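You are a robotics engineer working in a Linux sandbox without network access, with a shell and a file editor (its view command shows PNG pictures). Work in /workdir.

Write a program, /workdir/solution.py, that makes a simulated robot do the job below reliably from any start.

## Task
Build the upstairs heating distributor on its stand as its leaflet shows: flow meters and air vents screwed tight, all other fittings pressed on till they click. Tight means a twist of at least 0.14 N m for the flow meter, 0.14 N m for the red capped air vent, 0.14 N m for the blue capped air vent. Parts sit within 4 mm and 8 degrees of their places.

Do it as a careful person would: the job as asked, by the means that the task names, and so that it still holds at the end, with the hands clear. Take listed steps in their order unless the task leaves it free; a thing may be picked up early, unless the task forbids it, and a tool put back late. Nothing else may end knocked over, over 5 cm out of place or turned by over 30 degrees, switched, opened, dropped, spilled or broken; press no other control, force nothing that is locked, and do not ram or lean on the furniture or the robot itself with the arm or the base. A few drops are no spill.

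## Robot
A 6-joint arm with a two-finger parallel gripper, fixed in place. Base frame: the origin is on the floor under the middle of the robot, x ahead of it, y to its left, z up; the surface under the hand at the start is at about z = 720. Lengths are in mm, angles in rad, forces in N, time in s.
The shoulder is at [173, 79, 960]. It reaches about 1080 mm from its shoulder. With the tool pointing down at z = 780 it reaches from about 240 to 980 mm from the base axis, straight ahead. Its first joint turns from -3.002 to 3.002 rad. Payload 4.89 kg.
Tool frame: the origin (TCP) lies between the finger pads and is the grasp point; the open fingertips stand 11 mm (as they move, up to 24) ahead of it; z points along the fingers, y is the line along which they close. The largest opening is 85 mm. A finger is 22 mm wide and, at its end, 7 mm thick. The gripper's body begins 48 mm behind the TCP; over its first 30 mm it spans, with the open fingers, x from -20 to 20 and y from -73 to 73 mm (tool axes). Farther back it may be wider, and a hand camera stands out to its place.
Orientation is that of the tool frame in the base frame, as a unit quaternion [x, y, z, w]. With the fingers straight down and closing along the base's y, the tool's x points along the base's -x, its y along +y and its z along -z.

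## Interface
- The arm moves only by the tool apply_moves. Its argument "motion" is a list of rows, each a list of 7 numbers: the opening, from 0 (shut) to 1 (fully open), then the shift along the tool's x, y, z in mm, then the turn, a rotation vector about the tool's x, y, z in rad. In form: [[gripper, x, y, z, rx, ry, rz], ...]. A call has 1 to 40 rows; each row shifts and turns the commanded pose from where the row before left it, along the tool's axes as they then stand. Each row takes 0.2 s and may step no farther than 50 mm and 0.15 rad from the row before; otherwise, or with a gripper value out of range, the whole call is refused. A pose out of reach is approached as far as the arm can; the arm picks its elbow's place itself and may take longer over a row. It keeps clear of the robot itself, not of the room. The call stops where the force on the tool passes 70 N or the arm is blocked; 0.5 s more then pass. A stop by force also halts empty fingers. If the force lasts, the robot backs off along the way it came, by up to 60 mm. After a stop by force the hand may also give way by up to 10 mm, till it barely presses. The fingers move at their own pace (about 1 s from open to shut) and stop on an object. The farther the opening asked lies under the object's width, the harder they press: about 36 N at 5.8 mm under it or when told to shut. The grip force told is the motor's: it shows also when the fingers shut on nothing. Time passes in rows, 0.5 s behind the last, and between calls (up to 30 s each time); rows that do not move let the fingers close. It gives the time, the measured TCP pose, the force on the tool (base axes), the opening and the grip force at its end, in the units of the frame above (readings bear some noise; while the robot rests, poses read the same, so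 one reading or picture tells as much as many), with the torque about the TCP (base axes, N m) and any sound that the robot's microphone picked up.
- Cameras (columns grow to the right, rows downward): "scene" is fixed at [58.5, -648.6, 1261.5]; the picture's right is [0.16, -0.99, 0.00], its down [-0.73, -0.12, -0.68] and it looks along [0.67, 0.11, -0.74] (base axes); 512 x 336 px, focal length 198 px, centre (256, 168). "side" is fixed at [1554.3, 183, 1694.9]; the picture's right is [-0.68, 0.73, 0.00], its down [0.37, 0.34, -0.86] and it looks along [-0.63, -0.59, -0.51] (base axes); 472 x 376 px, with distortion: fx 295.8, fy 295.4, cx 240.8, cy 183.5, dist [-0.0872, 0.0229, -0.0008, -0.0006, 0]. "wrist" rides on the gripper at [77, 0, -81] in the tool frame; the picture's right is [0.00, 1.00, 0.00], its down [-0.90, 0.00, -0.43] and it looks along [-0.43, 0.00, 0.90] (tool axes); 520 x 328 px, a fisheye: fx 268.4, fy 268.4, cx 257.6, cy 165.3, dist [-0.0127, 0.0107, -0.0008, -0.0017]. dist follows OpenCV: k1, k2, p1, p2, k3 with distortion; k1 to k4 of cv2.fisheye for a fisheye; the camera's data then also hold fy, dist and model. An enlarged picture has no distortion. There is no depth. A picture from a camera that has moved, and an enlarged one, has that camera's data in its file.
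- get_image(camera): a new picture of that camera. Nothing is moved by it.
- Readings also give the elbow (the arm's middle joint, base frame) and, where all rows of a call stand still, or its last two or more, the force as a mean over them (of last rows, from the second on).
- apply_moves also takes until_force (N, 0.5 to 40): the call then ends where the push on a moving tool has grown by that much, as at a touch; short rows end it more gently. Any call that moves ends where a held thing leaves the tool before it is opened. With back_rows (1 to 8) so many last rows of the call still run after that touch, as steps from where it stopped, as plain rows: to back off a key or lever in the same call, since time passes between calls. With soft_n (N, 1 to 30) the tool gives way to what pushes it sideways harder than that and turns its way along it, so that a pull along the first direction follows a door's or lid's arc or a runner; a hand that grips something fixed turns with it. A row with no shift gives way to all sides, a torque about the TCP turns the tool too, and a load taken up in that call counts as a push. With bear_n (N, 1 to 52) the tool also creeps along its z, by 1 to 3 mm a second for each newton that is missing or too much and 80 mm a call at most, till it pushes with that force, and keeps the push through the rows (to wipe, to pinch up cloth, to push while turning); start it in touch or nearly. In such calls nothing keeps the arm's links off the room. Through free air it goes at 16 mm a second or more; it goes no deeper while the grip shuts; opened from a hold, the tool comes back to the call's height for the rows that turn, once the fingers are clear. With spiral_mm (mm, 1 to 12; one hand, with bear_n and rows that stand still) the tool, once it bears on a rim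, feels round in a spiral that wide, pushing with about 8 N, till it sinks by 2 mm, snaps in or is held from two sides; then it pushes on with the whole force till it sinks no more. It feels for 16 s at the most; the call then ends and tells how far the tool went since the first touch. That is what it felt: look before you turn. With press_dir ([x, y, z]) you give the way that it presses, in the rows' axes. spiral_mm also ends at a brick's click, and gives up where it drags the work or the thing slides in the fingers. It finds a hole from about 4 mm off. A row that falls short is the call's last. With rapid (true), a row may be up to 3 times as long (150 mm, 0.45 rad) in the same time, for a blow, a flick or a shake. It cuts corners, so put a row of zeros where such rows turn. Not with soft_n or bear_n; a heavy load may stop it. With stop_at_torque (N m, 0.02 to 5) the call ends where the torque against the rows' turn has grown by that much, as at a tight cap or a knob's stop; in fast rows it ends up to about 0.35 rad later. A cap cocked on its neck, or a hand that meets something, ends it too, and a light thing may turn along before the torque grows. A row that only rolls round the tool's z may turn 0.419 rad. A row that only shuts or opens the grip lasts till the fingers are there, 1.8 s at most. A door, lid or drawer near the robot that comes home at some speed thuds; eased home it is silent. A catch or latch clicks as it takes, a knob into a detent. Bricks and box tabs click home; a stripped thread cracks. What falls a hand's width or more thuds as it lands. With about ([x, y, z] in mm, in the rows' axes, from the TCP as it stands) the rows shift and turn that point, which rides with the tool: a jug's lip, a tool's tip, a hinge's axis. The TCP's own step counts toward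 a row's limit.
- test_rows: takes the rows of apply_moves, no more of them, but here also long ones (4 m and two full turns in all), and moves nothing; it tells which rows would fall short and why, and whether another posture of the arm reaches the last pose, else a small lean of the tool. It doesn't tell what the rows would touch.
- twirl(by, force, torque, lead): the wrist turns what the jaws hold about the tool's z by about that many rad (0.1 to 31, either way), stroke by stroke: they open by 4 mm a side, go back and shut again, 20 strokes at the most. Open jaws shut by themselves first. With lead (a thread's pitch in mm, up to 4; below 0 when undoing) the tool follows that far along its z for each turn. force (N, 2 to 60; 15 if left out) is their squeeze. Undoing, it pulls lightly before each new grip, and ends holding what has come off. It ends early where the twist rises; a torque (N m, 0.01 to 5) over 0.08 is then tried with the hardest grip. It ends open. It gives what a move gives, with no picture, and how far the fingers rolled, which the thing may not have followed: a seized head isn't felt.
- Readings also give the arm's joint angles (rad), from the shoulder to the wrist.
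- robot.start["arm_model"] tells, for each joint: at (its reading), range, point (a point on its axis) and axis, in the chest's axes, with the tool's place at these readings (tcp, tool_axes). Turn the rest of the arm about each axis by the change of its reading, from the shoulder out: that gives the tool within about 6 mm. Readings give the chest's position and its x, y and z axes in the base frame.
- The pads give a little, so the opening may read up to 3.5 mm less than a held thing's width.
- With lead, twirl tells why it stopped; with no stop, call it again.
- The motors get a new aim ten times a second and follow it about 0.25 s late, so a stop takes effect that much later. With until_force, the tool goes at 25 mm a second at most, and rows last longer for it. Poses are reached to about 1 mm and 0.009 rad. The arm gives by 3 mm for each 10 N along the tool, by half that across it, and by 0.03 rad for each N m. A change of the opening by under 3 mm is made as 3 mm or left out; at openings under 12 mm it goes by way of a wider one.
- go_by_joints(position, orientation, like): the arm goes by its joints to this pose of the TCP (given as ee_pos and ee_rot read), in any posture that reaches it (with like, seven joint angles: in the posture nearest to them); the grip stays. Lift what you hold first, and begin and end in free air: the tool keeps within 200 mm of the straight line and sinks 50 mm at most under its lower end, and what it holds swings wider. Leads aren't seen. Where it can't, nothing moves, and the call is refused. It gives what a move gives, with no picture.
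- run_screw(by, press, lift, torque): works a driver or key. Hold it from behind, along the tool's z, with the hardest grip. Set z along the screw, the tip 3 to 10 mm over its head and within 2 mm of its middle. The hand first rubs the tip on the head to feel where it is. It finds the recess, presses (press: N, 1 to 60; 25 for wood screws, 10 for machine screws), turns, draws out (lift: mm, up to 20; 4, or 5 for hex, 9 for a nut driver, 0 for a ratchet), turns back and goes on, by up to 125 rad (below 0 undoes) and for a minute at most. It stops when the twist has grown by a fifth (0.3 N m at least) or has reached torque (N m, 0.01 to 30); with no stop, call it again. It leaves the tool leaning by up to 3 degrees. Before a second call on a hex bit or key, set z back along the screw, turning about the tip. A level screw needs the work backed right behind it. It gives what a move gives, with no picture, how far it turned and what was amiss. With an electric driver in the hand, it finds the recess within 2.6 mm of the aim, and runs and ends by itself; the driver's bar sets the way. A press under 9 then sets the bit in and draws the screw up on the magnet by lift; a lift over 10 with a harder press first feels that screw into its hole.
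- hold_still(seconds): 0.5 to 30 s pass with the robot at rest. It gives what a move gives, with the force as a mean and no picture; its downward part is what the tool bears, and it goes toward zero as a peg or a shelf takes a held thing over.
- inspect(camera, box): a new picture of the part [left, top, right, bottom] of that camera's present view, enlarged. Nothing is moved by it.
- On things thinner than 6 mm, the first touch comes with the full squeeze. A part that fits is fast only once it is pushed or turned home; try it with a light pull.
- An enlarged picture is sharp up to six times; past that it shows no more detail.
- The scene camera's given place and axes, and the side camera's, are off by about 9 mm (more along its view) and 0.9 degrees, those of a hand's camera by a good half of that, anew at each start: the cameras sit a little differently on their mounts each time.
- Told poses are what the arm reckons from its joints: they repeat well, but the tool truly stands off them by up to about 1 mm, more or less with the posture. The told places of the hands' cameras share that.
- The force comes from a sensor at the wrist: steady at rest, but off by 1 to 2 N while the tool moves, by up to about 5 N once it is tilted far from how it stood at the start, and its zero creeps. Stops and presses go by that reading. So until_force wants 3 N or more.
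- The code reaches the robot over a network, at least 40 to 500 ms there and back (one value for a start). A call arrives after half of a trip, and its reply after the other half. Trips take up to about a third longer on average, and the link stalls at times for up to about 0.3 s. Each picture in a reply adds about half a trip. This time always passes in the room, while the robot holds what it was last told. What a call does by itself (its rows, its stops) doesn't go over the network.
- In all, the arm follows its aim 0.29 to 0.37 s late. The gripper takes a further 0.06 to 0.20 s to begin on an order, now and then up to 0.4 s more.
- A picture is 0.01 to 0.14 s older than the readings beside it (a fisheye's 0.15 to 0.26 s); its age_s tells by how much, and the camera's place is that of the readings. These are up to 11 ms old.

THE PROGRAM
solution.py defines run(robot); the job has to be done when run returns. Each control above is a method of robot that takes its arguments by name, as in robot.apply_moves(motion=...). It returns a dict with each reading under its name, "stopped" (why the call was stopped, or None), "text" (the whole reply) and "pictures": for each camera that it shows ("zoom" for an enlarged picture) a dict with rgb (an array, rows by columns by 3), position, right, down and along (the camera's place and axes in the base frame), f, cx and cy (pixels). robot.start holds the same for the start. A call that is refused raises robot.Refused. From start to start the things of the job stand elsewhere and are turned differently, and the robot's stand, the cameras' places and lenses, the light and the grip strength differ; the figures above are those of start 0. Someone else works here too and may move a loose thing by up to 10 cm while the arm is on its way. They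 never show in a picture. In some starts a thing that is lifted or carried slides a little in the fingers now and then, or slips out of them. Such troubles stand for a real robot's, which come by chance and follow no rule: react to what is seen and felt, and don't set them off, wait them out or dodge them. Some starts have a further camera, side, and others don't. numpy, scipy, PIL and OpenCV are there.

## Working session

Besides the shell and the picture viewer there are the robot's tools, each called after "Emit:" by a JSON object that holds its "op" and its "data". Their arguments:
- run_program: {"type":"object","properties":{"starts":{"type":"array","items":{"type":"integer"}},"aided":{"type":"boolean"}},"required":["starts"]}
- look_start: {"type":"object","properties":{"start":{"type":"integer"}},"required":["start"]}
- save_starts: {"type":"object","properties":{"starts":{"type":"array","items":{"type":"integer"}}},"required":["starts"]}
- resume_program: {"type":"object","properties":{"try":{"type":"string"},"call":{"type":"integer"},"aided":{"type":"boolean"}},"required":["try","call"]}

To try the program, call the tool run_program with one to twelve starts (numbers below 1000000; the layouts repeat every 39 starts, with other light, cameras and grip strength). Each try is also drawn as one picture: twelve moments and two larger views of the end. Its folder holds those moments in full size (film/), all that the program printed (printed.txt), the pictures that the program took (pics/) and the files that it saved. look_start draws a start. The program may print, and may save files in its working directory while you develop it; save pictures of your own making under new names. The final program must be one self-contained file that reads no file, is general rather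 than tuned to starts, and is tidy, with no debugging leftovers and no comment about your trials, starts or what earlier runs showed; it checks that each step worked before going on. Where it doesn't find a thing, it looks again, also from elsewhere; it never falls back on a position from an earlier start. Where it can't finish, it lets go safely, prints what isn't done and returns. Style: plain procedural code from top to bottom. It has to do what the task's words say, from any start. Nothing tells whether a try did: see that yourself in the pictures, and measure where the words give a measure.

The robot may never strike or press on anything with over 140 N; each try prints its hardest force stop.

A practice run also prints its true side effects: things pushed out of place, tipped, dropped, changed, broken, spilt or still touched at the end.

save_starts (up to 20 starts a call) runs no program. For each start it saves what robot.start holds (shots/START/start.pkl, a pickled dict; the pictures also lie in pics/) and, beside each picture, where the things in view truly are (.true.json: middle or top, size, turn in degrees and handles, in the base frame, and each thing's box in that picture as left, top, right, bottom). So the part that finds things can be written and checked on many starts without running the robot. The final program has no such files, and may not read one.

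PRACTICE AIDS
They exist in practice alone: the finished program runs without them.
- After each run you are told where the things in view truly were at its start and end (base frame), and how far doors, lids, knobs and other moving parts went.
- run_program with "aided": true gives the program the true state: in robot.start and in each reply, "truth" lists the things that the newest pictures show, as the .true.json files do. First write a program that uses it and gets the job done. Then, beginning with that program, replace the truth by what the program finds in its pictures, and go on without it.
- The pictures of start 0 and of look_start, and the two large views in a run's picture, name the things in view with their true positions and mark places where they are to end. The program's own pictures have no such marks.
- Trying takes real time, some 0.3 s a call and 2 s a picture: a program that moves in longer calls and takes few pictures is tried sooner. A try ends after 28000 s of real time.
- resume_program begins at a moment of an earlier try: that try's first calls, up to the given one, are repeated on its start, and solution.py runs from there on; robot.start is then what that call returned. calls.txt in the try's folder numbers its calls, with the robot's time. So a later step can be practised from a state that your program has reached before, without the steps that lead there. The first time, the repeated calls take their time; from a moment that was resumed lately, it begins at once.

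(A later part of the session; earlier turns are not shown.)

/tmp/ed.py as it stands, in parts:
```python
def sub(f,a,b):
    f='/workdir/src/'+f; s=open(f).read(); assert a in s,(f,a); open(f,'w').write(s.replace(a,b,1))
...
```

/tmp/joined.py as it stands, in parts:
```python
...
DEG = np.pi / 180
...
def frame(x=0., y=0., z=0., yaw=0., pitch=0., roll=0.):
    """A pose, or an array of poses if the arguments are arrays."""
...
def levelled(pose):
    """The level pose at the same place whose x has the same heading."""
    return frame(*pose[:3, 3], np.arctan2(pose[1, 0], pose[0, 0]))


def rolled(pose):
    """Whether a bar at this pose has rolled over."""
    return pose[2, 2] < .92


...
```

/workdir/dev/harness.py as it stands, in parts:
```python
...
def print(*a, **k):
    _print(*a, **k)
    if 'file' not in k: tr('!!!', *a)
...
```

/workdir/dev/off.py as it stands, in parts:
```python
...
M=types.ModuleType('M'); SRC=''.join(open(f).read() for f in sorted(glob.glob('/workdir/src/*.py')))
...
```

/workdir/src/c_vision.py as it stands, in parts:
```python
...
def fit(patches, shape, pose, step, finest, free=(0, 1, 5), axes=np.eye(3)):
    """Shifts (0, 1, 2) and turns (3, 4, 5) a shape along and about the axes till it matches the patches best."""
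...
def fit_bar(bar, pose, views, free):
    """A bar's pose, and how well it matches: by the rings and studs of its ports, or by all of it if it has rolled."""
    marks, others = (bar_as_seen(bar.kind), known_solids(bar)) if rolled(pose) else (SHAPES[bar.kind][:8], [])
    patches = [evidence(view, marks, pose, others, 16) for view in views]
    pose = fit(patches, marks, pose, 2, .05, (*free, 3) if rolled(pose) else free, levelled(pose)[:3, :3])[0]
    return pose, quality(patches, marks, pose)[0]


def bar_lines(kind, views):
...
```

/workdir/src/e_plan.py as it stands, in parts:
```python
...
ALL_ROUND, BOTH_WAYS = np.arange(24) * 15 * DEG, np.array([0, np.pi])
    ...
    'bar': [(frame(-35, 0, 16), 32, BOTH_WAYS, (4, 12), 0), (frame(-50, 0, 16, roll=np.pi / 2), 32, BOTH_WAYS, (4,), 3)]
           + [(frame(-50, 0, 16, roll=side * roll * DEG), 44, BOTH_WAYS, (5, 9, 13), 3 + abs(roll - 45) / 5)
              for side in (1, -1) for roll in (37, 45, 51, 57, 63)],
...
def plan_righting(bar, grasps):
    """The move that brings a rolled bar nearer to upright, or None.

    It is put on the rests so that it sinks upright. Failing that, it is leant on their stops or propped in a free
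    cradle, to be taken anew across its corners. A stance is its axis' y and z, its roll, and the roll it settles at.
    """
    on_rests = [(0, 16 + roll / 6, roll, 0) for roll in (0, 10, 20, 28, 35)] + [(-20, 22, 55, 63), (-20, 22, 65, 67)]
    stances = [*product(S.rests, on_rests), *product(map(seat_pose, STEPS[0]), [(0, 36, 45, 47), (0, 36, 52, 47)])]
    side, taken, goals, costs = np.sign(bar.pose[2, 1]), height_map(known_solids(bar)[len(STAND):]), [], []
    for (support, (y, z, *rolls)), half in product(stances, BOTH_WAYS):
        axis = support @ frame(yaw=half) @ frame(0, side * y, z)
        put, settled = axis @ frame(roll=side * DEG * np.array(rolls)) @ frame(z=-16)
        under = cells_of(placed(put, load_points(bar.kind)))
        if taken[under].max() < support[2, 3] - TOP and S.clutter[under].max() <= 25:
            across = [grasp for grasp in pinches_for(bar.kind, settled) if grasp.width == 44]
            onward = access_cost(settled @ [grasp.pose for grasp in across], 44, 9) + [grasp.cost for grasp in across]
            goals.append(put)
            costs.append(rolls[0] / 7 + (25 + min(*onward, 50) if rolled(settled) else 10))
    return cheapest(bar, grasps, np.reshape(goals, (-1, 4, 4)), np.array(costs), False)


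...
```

```bash
cd /workdir && cat dev/harness.py dev/build.py dev/t41.py dev/tv.py dev/ed.py
```

```text
# ===== dev harness
import pickle, base64, zlib, os, sys, traceback
np.set_printoptions(precision=1, suppress=True, linewidth=200)
LOG = []; TRACE = open('trace.txt', 'w')
def tr(*a): print(*a, file=TRACE, flush=True)
PLAIN = ('hardest press of base, trunk or arm so far','stops so far','t','ee_pos','ee_rot','ft_force','torque','width','finger_force','joint angles','elbow','chest position','chest axes','mean force',"joints allow a turn about the tool's z of")
DROP = {}
def bars_only(start):
    rng = np.random.default_rng(int(abs(start['ee_pos'][0]) * 10) + int(OPT.get('seed', 0)))
    DROP.update([[('flow bar', rng.integers(5, 13)), ('return bar', rng.integers(5, 11))][int(rng.random() < .6)]])
    globals()['assemble'] = lambda: all([fill_seat(s) for s in SEATS[:2]])
class Spy:
    def __init__(s, robot): s.r, s.start, s.Refused, s.n = robot, robot.start, robot.Refused, OPT.get('call', 0)
    def __getattr__(s, name):
        def call(**kw):
            fell = name == 'apply_moves' and DROP and S.held and S.held.kind in DROP and len(kw) == 1 and len(kw['motion']) > 1
            if fell:
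                k = DROP[S.held.kind]; DROP[S.held.kind] -= len(kw['motion']); fell = k < len(kw['motion'])
            if fell:
                del DROP[S.held.kind]; kw['motion'] = [row if i < k else [.6] + row[1:] for i, row in enumerate((kw['motion'] + [[0] * 7] * 3)[:k + 3])]
            r = getattr(s.r, name)(**kw); s.n += 1
            if fell: r['stopped'] = 'left the tool'; tr('!!! TEST DROP', k)
            who = [f.name for f in traceback.extract_stack()[:-1] if f.name not in ('follow','move_freely','call','run','_run','assemble','fill_seat','carry_out','wrapped','persist','<lambda>','advance','move_part') and f.filename.endswith('solution.py')]
            who = '/'.join(who[-3:])
            if 'truth' in r: S.truth = r['truth']
            if name == 'inspect':
                p = r['pictures']['zoom']
                state = dict(tool=S.tool, width=S.width, held=S.held and S.held.kind, hold=getattr(S, 'hold', None), fix=S.mount_fix, tint=S.tint, stand=getattr(S, 'stand', None), parts=[(q.kind, q.pose, q.fitted) for q in S.parts])
                LOG.append((s.n, who, {k: v for k, v in p.items() if k != 'rgb'}, cv2.imencode('.png', np.ascontiguousarray(p['rgb'], np.uint8))[1], r.get('truth'), state))
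                tr(s.n, who, 'picture', truth_of(S.held.kind, S.tool @ S.hold, True) if S.held else '')
            elif 't' in r:
                extra = ['STOP' if 'changed by as much' in l else l[:260] for l in r['text'].split('\n') if l.split(':')[0] not in PLAIN and l]
                tr(s.n, who, len(kw.get('motion', [])), {k: v for k, v in kw.items() if k not in ('motion', 'press_dir')} or '', 't', r['t'], r['ee_pos'], 'F', r['ft_force'], 'T', r['torque'], 'w', r['width'], *extra)
            return r
        return call
NAMES = {'clip':'saddle clip','meter':'flow meter','red vent':'red capped air vent','blue vent':'blue capped air vent','actuator':'valve actuator','red dial':'red dial thermometer','blue dial':'blue dial thermometer'}
def truth_of(kind, pose, tool=False):
    c = placed(pose, [MIDDLE[kind]])[0]
    tt = [x for x in getattr(S, 'truth', []) if x['name'] == NAMES.get(kind, kind) or ('handle' in kind and 'handle' in x['name'] and kind.split()[0] in x['name'])]
    if not tt: return f'{kind}: no truth'
    x = min(tt, key=lambda x: norm(c - x['centre'])); e = x['centre'] - c
    ax = pose[:3, 2] if abs(pose[2, 2]) < .7 else pose[:3, 0]
    return f"{kind}: truth-belief {e @ S.tool[:3, :3] if tool else e} yaw {x['yaw']} vs {np.degrees(np.arctan2(ax[1], ax[0])):.0f} tilt {x['tilt']} vs {np.degrees(np.arccos(pose[2, 2].clip(-1, 1))):.0f}"
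def wrap(name, after=None, before=None):
    f = globals()[name]
    def wrapped(*a, **k):
        if before: before(*a)
        r = f(*a, **k)
        if after: after(r, *a)
        return r
    globals()[name] = wrapped
def state():
    d = {k: v for k, v in vars(S).items() if k not in ('robot', 'room', 'heights', 'grid', 'leaflets', 'reply', 'truth', 'filled', 'views')}
    d['clutter'] = S.clutter.round().astype(np.uint16)
    return zlib.compress(pickle.dumps(d))
def checkpoint(*a): open(f'state_{S.robot.n:04d}.bin', 'wb').write(state()); tr('=== checkpoint', S.robot.n, a[0][0] if a else '', 'cpu', round(time.process_time()), 'wall', round(time.time() - T0))
wrap('fill_seat', before=checkpoint)
wrap('recheck', after=lambda r, part, *a: tr('   recheck', r is not None, truth_of(part.kind, part.pose) if part.pose is not None else None))
wrap('measure_bar', after=lambda r, bar, seat: bar.pose is not None and tr('   bar', r, (inv(S.stand) @ bar.pose)[:3, 3], truth_of(bar.kind, bar.pose)))
wrap('search', after=lambda r, part: tr('!!! search', part.kind, part.pose is not None and (placed(inv(S.stand), [middle(part)])[0], truth_of(part.kind, part.pose))))
wrap('draw_in', before=checkpoint)
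wrap('push', before=lambda p, k: tr('--- push', p.kind, 'c', round(k.cost, 1), k.length, k.way @ S.stand[:3, :3], 'toolz', (inv(S.stand) @ k.start)[:3, 2], placed(inv(S.stand), [middle(p)])[0], round(distance_out(middle(p))), 'axis', (inv(S.stand) @ p.pose)[:3, 2]), after=lambda r, p, most: p.pose is None and tr('--- raked to', placed(inv(S.stand), [p.last_seen])[0]))
wrap('lower', after=lambda r, *a: tr('   above', round(r, 1)))
wrap('carry_out', before=lambda m, view: tr('--- move', m.part.kind, 'final' if m.final else 'to spot', 'cost', round(m.cost, 1), 'w', m.grasp.width, m.grasp.spare, *(['across', round(m.grasp.across), 'roll', [round(np.degrees(np.arctan2(p[2, 1], p[2, 2]))) for p in (m.part.pose, m.goal)], 'r', round(np.degrees(np.arccos(-m.grasp.pose[2, 2].clip(-1, 1))))] if 'bar' in m.part.kind else []), 'swing', round(m.grasp.swing / DEG), 'from', placed(inv(S.stand), [middle(m.part)])[0], 'to', (inv(S.stand) @ m.goal)[:3, 3]))
_print = print
def print(*a, **k):
    _print(*a, **k)
    if 'file' not in k: tr('!!!', *a)
_run = run; T0 = time.time()
def run(robot):
    spy = Spy(robot)
    try:
        if 'state' in OPT:
            d = pickle.loads(zlib.decompress(base64.b64decode(OPT['state']))); S.refuted, S.upsets, S.rests = [], 0, [d['stand'] @ frame(0, y, 12) for y in (-150, -213)]; vars(S).update(d); S.robot = spy; [vars(p).setdefault('misses', 0) for p in S.parts]
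            keep, stand = S.clutter.astype(np.float32), S.stand; S.stand = S.map_pose @ frame(650, 450); lay_grid(); S.clutter, S.stand = keep, stand; map_leaflets(); map_other_work()
            note(robot.start, S.aim)
            exec(OPT.get('code', 'assemble()'), globals())
        else:
            globals()['START'] = robot.start; exec(OPT.get('pre', ''), globals())
            _run(spy)
    except (Exception, SystemExit):
        print(traceback.format_exc()[-900:])
    finally:
        pickle.dump(LOG, open('log.pkl', 'wb'))
        print('filled', sum(p.fitted for p in S.parts), 't', S.reply['t'], 'cpu', round(time.process_time()), 'wall', round(time.time() - T0))
# build.py [final] [state=FILE] [pre=CODE] [code=CODE]
import sys,glob,base64,re
src=''.join(open(f).read() for f in sorted(glob.glob('/workdir/src/*.py')))
if 'final' not in sys.argv:
    opt=dict(a.split('=',1) for a in sys.argv[1:])
    if 'state' in opt:
        opt['call']=int(re.search(r'state_(\d+)',opt['state']).group(1)); opt['state']=base64.b64encode(open(opt['state'],'rb').read()).decode()
    src+='\nOPT = '+repr(opt)+'\n'+open('/workdir/dev/harness.py').read()
compile(src,'solution.py','exec'); open('/workdir/solution.py','w').write(src); print(len(src.splitlines()),'lines')
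# dry run of the righting of a fallen bar over layouts and landings
import sys; sys.path.insert(0,'dev')
from t12 import *
F=M.frame
LAND={'b-64':(-97,20,-64),'b118':(-99,22,118),'r90':(-150,28,90),'r-90':(-150,28,-90),'o65':(-232,34,65),'mid':(0,33,-90),'prop':(None,32.3,47),'prop-':(None,32.3,-47)}
def chain(bar,seat):
    txt=''
    for k in range(4):
        q=abs(M.placed(np.linalg.inv(M.levelled(bar.pose)),S.grid)[...,:2]-(-35,0)); S.clutter[(q<(45,40)).all(-1)&(S.clutter<75)]=0
        m=M.plan(bar,M.seat_pose(seat))
        if not m: return txt+'X'
        r=np.degrees(np.arccos(-m.grasp.pose[2,2].clip(-1,1))); roll=np.degrees(np.arccos(m.goal[2,2].clip(-1,1)))
        if m.final: return txt+f'={m.cost:.0f}'
        y=sp(m.goal[:3,3])[1]; txt+=f"{r:.0f}>{'c' if y>-80 else 'r'}{roll:.0f}({m.cost:.0f}) "
        axis=m.goal@F(z=16); sg=np.sign(m.goal[2,1]); L=M.levelled(axis)
        if roll<40: L[2,3]=M.TOP+12; bar.pose=L
        elif y>-80: bar.pose=L@F(z=-3.7,roll=sg*47*M.DEG)@F(z=-16)
        else: bar.pose=L@F(roll=sg*max(roll,61)*M.DEG)@F(z=-16)
    return txt+'LOOP'
for s in sys.argv[1:]:
  for i in (0,1):
    txt=f'{s} {"flow" if i==0 else "return"}: '
    for name,(y,z,roll) in LAND.items():
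        load(s); bars=S.parts[:2]; S.rests=[b.pose for b in bars]; seat=M.SEATS[i]
        if (name=='o65' and i==0) or (name=='mid' and i==1): continue
        for b in bars:
            q=M.placed(np.linalg.inv(b.pose),S.grid); S.clutter[(abs(q[...,1])<45)&(q[...,0]>-260)&(q[...,0]<195)&(abs(abs(q[...,0])-102)>14)&(S.clutter<70)]=0
        if i: bars[0].pose=M.seat_pose(M.SEATS[0]); bars[0].fitted=True
        bars[i].pose=(M.seat_pose(seat)@F(z=z) if y is None else S.stand@F(0,y,z))@F(roll=roll*M.DEG)@F(z=-16)
        txt+=f'| {name} '+chain(bars[i],seat)+' '
    print(txt,flush=True)
# compact trace: tv.py folder [from] [to]
import sys,re
a=int(sys.argv[2]) if len(sys.argv)>2 else 0; b=int(sys.argv[3]) if len(sys.argv)>3 else 1e9; n=0; out=''
for l in open(sys.argv[1]+'/trace.txt'):
    l=re.sub(r' +',' ',l.rstrip()); m=re.match(r'(\d+) (\S+)',l)
    if m: n=int(m[1])
    if not a<=n<=b: continue
    l=re.sub(r' hardest press of base, trunk or arm so far: \d+ N| stops so far: \d+','',l).replace('stopped in row 3: it sank and bears again, or is held from two sides; the commanded pose is now the measured one','SANK').replace('truth-belief ','').replace('[ ','[').replace(' ]',']')
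    if l.startswith('==='): out+='\n='+l[14:].split(' cpu')[0]
    elif l.startswith('---'): out+=f'\n  {n} '+re.sub(r' -?[\d.]+\]',']',l[9:]).replace('cost ','c').replace('swing ','sw')
    elif l.startswith('!!!'): out+=f'\n  {n} '+l
    elif l.startswith(' recheck'): out+=(f' | rc{n} '+('' if 'True' in l else 'FALSE ')+(l.split(':')[-1] if 'truth' not in l else '')) if ('False' in l or '-v' in sys.argv) else ''
    elif l.startswith(' above'): out+=' ^'+l[7:]
    elif l.startswith(' bar'): out+='\n '+l[:4]+l[4:9]+l[l.index('['):].split(' yaw')[0]
    elif m:
        if 'bring/picture' in l and 'no truth' not in l: out+=' | hand'+l.split(':')[-1].replace(' vs ','/')
        if 'take/grip' in l: out+=' w'+l.split(' w ')[1]
        if 'heard' in l: out+=' '+l[l.index('heard'):][:40]
        if 'left' in l.split(' w ')[-1] : out+=f' [{n} {m[2]} LEFT]'
        if 'lead' in l: out+=f'\n     {n} twirl z'+re.search(r'([\d.]+)\] F',l)[1]+l.split(' w ')[1][:230]
        if 'spiral' in l: out+=' spiral'+l.split(' w ')[1].replace('the tool went since the first touch:','')
print(out)
def sub(f,a,b):
    f='/workdir/src/'+f; s=open(f).read(); assert a in s,(f,a); open(f,'w').write(s.replace(a,b,1))
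def swap(f,name,new):
    "replaces a top-level function"
    import re
    f='/workdir/src/'+f; s=open(f).read(); m=re.search(r'^def '+name+r'\(.*?(?=^\S|\Z)',s,re.S|re.M); m2=re.search(r'^def '+name+r'\([^\n]*\n(?:(?:[ ][^\n]*)?\n)*',s,re.M)
    assert m2,name; old=m2[0]; tail=old[len(old.rstrip('\n')):]; open(f,'w').write(s.replace(old,(new.strip('\n')+tail) if new else '',1))
```

```bash
cd /workdir && for d in runs/039_*; do echo "#### $d"; python dev/tv.py $d | grep -E "^ +[0-9]+ (flow|return) bar" | grep -v "roll \[0, 0\]" | sed -E 's/from \[[^]]*\] to \[[^]]*\]//' | cut -c1-170; done
```

```text
#### runs/039_start0
  46 flow bar final c1.4 w 32 16 across 35 roll [0,] r 5 sw0  ^-1.0 w31.9 ^-2.4
  62 return bar final c0.0 w 32 16 across 32 roll [0,] r 0 sw0  ^0.1 w31.9
  76 return bar final c0.0 w 32 16 across 32 roll [0,] r 0 sw0  ^-0.1 w31.9 ^-0.2
#### runs/039_start12
  45 flow bar final c1.1 w 32 16 across 32 roll [0,] r 8 sw7  ^0.4 w31.9 ^0.4
  61 return bar final c0.1 w 32 16 across 32 roll [0,] r 0 sw0  ^-0.7 w31.9
  75 return bar to spot c24.6 w 44 16 across 44 roll [83,] r 63 sw0  ^0.0 w40.8 [81 work_on/take/back_off LEFT]
  88 return bar to spot c39.7 w 32 16 across 32 roll [86,] r 90 sw180  ^0.2 w35.3 w48.7
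  101 return bar to spot c39.7 w 32 16 across 32 roll [91,] r 90 sw180  ^-0.1 w31.9 ^-3.8
  117 return bar to spot c17.1 w 44 16 across 44 roll [50,] r 45 sw0  ^0.4 w44.9 ^-0.3
  133 return bar final c0.1 w 32 16 across 32 roll [0,] r 0 sw0  ^0.4 w31.9 ^-0.2
#### runs/039_start13
  45 flow bar final c2.7 w 32 16 across 35 roll [0,] r 23 sw22  ^0.6 w32.0 ^-0.2
  61 return bar final c0.1 w 32 16 across 32 roll [0,] r 0 sw0  ^0.2 w32.0
  75 return bar final c0.0 w 32 16 across 32 roll [0,] r 0 sw0  ^-0.3 w32.0 ^-0.5
#### runs/039_start14
  45 flow bar final c1.7 w 32 16 across 35 roll [0,] r 16 sw15  ^-0.0 w31.9
  59 flow bar to spot c28.5 w 44 9 across 44 roll [-69,] r 51 sw0  ^-0.1 w44.5 heard: thud, thud stopped in row 20: the [66 set_down/bring/travel LEFT]
#### runs/039_start17
  45 flow bar final c1.9 w 32 16 across 35 roll [0,] r 16 sw15  ^0.5 w32.0 ^-2.1
  61 return bar final c2.4 w 32 16 across 35 roll [0,] r 9 sw7  ^-0.3 w32.0
  75 return bar to spot c26.1 w 44 16 across 44 roll [-85,] r 63 sw0  ^-0.8 w40.8 [81 work_on/take/back_off LEFT]
  88 return bar to spot c25.4 w 44 16 across 44 roll [-82,] r 63 sw0  ^0.2 w40.1 [94 work_on/take/back_off LEFT]
  101 return bar to spot c27.3 w 44 16 across 44 roll [-80,] r 57 sw0  ^0.0 w40.5 [107 work_on/take/back_off LEFT]
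  114 return bar to spot c28.2 w 44 16 across 44 roll [-82,] r 63 sw0  ^-0.4 w40.5 [120 work_on/take/back_off LEFT]
  127 return bar to spot c30.8 w 44 16 across 44 roll [-81,] r 57 sw0  ^0.1 w41.5 [133 work_on/take/back_off LEFT]
  140 return bar to spot c32.3 w 44 16 across 44 roll [-85,] r 63 sw0  ^0.1 w40.8 [146 work_on/take/back_off LEFT]
#### runs/039_start2
  45 flow bar final c1.4 w 32 16 across 35 roll [0,] r 9 sw7  ^-0.4 w32.0
  59 flow bar to spot c42.5 w 32 16 across 32 roll [74,] r 90 sw180  ^-0.5 w32.0 ^-1.8
  75 flow bar final c10.4 w 32 16 across 40 roll [41,] r 15 sw0  ^-0.3 w37.2 ^3.7 ^3.4
  93 return bar final c0.1 w 32 16 across 32 roll [0,] r 0 sw0  ^-1.0 w32.0 ^0.2
#### runs/039_start20
  45 flow bar final c1.5 w 32 16 across 32 roll [0,] r 23 sw22  ^-0.7 w31.9
  59 flow bar to spot c39.3 w 32 16 across 32 roll [-87,] r 90 sw0  ^0.4 w31.9 ^-1.1
  75 flow bar final c13.3 w 32 16 across 42 roll [-48,] r 25 sw15  ^0.2 w41.2 ^-0.5
  91 return bar final c3.6 w 32 16 across 37 roll [0,] r 10 sw0  ^-0.6 w31.9 ^-3.4
#### runs/039_start27
  45 flow bar final c2.2 w 32 16 across 35 roll [0,] r 23 sw22  ^-0.0 w32.0
  59 flow bar final c0.9 w 32 16 across 32 roll [0,] r 15 sw15  ^-0.9 w32.0 ^1.4
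  75 return bar final c0.1 w 32 16 across 32 roll [0,] r 0 sw0  ^0.1 w32.0 ^7.9 ^-0.5
#### runs/039_start33
  46 flow bar final c1.4 w 32 16 across 35 roll [0,] r 9 sw7  ^-0.0 w31.9
  60 flow bar to spot c21.6 w 32 16 across 32 roll [88,] r 90 sw180  ^0.6 w31.9 ^-1.4
  76 flow bar final c0.0 w 32 16 across 32 roll [0,] r 0 sw0  ^-0.0 w31.9 ^5.2 ^5.4 ^5.4 ^9.1 ^6.7 ^5.5
  102 return bar final c0.0 w 32 16 across 32 roll [0,] r 0 sw0  ^-0.1 w31.9 ^0.3
#### runs/039_start5
  45 flow bar final c1.7 w 32 16 across 35 roll [0,] r 9 sw7  ^0.1 w32.0 ^2.6
  61 return bar final c0.0 w 32 16 across 32 roll [0,] r 0 sw0  ^0.5 w32.0
  75 return bar to spot c49.6 w 32 16 across 42 roll [109,] r 110 sw180  ^-0.3 w32.0 ^-3.0
  91 return bar to spot c16.8 w 44 16 across 44 roll [52,] r 45 sw0  ^0.3 w44.9 ^0.6
  107 return bar final c0.0 w 32 16 across 32 roll [0,] r 0 sw0  ^-0.2 w32.0 ^-0.4
#### runs/039_start6
  45 flow bar final c2.7 w 32 16 across 35 roll [0,] r 23 sw22  ^-0.3 w32.1 ^-0.4
  61 return bar final c0.0 w 32 16 across 32 roll [0,] r 0 sw0  ^-0.9 w32.1
  75 return bar final c0.0 w 32 16 across 32 roll [0,] r 0 sw0  ^0.0 w32.1 ^-0.4
#### runs/039_start9
  45 flow bar final c1.1 w 32 16 across 32 roll [0,] r 8 sw7  ^-0.1 w32.0
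  59 flow bar final c1.1 w 32 16 across 32 roll [0,] r 8 sw7  ^-0.5 w32.0 [66 lay_in/bring/travel LEFT]
  73 flow bar final c0.2 w 32 16 across 32 roll [0,] r 15 sw15  ^-0.0 w32.0 ^-0.2
  89 return bar final c0.1 w 32 16 across 32 roll [0,] r 0 sw0  ^-0.6 w32.0 [95 work_on/take/back_off LEFT]
  102 return bar final c0.1 w 32 16 across 32 roll [0,] r 0 sw0  ^-0.2 w32.0 ^-0.4
```

```bash
cd /workdir && cat > /tmp/e.py <<'EOF'
import sys; sys.path.insert(0,'/workdir/dev')
from ed import *
sub('e_plan.py', """roll=side * roll * DEG), 44, BOTH_WAYS, (5, 9, 13), 3 + abs(roll - 45) / 5)""", """roll=side * roll * DEG), 46, BOTH_WAYS, (5, 9, 13), 3 + (roll - 45) ** 2 / 14)""")
sub('e_plan.py', "if grasp.width == 44]", "if grasp.width == 46]")
sub('e_plan.py', "for grasp in across], 44, 9)", "for grasp in across], 46, 9)")
sub('c_vision.py', """    pose = fit(patches, marks, pose, 2, .05, (*free, 3) if rolled(pose) else free, levelled(pose)[:3, :3])[0]
""", """    pose = fit(patches, marks, pose, 2, .05, (*free, 3) if rolled(pose) else free, levelled(pose)[:3, :3])[0]
    if abs(pose[2, 2]) < .2:        # so near to its side, it lies flat on it
        pose = pose @ frame(z=16, roll=np.arctan(pose[2, 2] / pose[2, 1])) @ frame(z=-16)
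""")
EOF
python /tmp/e.py && python - <<'EOF'
import sys; sys.path.insert(0,'/workdir/dev')
from off import *
for r in (80,85,100,-80,-100):
    p=M.frame(1,2,3,yaw=.4,roll=r*M.DEG); q=p@M.frame(z=16, roll=np.arctan(p[2,2]/p[2,1]))@M.frame(z=-16)
    print(r, np.degrees(np.arctan2(q[2,1],q[2,2])))
EOF
(python dev/t41.py 0 1 2 12 13 17 > /tmp/a.txt &  python dev/t41.py 20 30 5 9 27 33 > /tmp/b.txt; wait; cat /tmp/a.txt /tmp/b.txt)
```

```text
80 90.0
85 90.0
100 90.0
-80 -90.0
-100 -90.0
0 flow: | b-64 85>c45(43) =12 | b118 95>r35(27) =1 | r90 90>r35(22) =1 | r-90 51>r35(38) =1 | mid 90>c45(38) =12 | prop =12 | prop- =14 
0 return: | b-64 85>c45(43) 45>r20(17) =0 | b118 95>r35(25) =0 | r90 90>r35(20) =0 | r-90 51>r20(32) =0 | o65 45>r0(19) =0 | prop =12 | prop- 45>r20(17) =0 
1 flow: | b-64 85>c45(43) =13 | b118 95>c45(44) =13 | r90 90>c45(39) =13 | r-90 90>c45(38) =13 | mid 90>c45(38) =13 | prop =12 | prop- =13 
1 return: | b-64 63>r28(47) =0 | b118 95>r55(49) 51>r20(20) =0 | r90 90>r55(44) 51>r20(20) =0 | r-90 57>r28(38) =0 | o65 63>r35(42) =0 | prop =12 | prop- 45>r10(17) =0 
2 flow: | b-64 85>c45(43) =13 | b118 95>r35(29) =1 | r90 90>r35(24) =1 | r-90 90>c45(38) =13 | mid 90>c45(38) =13 | prop =12 | prop- =13 
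2 return: | b-64 63>c45(67) 45>r28(18) =0 | b118 95>r35(29) =0 | r90 90>r35(24) =0 | r-90 57>c45(58) 45>r28(18) =0 | o65 85>r35(28) =0 | prop =12 | prop- 45>r28(18) =0 
12 flow: | b-64 80>c45(45) =13 | b118 105>c45(46) =13 | r90 90>c45(39) =13 | r-90 90>c45(38) =13 | mid 90>c45(38) =13 | prop =12 | prop- =13 
12 return: | b-64 80>c52(45) 45>r28(18) =0 | b118 105>c52(46) 45>r10(17) =0 | r90 90>c52(40) 45>r10(17) =0 | r-90 90>c52(39) 45>r28(18) =0 | o65 57>r28(28) =0 | prop =12 | prop- 45>r28(18) =0 
13 flow: | b-64 85>c45(43) =13 | b118 95>c45(44) =13 | r90 90>c45(39) =13 | r-90 51>r20(33) =2 | mid 90>c45(38) =13 | prop =12 | prop- =13 
13 return: | b-64 63>c45(67) 45>r20(18) =0 | b118 95>r55(49) 51>r20(20) =0 | r90 90>r55(44) 51>r20(20) =0 | r-90 57>r28(39) =0 | o65 63>r28(42) =0 | prop =12 | prop- 45>r20(18) =0 
17 flow: | b-64 80>c52(44) =14 | b118 100>c52(45) =13 | r90 90>c52(40) =13 | r-90 51>r20(33) =2 | mid 90>c52(39) =14 | prop =12 | prop- =14 
17 return: | b-64 63>r35(48) =0 | b118 100>r55(57) 57>r28(28) =0 | r90 90>r55(52) 57>r28(28) =0 | r-90 57>r28(39) =0 | o65 85>r55(56) 57>r28(28) =0 | prop =13 | prop- 45>r20(18) =0 
20 flow: | b-64 80>c52(44) =13 | b118 100>c52(45) =13 | r90 90>c52(40) =13 | r-90 51>r20(33) =2 | mid 90>c52(39) =13 | prop =12 | prop- =13 
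20 return: | b-64 63>r35(48) =0 | b118 100>r55(61) 57>r28(28) =2 | r90 90>r55(56) 57>r28(28) =2 | r-90 57>r28(39) =0 | o65 85>r55(60) 57>r28(28) =2 | prop =13 | prop- 45>r20(18) =0 
30 flow: | b-64 80>c52(44) =14 | b118 105>c52(46) =14 | r90 90>c52(40) =14 | r-90 51>r20(33) =2 | mid 90>c52(39) =14 | prop =12 | prop- =14 
30 return: | b-64 63>r35(48) =0 | b118 105>r55(61) 57>r28(28) =3 | r90 90>r55(55) 57>r28(28) =3 | r-90 57>r28(39) =0 | o65 85>r55(59) 57>r28(28) =3 | prop =13 | prop- 45>r20(18) =0 
5 flow: | b-64 85>c45(43) =15 | b118 95>c45(44) =14 | r90 90>c45(39) =14 | r-90 51>r20(33) =2 | mid 90>c45(38) =15 | prop =12 | prop- =15 
5 return: | b-64 85>c52(44) 45>r10(17) =0 | b118 95>r55(48) 45>r10(18) =0 | r90 90>r55(43) 45>r10(18) =0 | r-90 57>r20(38) =0 | o65 57>r28(29) =0 | prop =12 | prop- 45>r10(17) =0 
9 flow: | b-64 85>c45(43) =14 | b118 95>c45(44) =14 | r90 90>c45(39) =14 | r-90 90>c45(38) =14 | mid 90>c45(38) =14 | prop =12 | prop- =14 
9 return: | b-64 63>r28(47) =0 | b118 95>r55(49) 45>r20(19) =0 | r90 90>r55(44) 45>r20(19) =0 | r-90 57>r28(38) =0 | o65 63>r35(42) =0 | prop =12 | prop- 45>r20(18) =0 
27 flow: | b-64 85>c45(43) =14 | b118 95>c45(44) =13 | r90 90>c45(39) =13 | r-90 90>c45(38) =14 | mid 90>c45(38) =14 | prop =12 | prop- =14 
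27 return: | b-64 85>c52(44) 45>r20(18) =0 | b118 95>c52(45) 45>r20(18) =0 | r90 90>c52(40) 45>r20(18) =0 | r-90 90>c52(39) 45>r20(18) =0 | o65 57>r28(28) =0 | prop =12 | prop- 45>r20(18) =0 
33 flow: | b-64 85>c45(43) =12 | b118 95>r35(29) =2 | r90 90>r35(24) =2 | r-90 90>c45(38) =12 | mid 90>c45(38) =12 | prop =12 | prop- =13 
33 return: | b-64 85>c45(43) 45>r0(17) =0 | b118 95>r35(29) =0 | r90 90>r35(24) =0 | r-90 51>r10(32) =0 | o65 51>r10(20) =0 | prop =12 | prop- 45>r0(17) =0 
```

```bash
cd /workdir && python dev/build.py
```

```text
1952 lines
```

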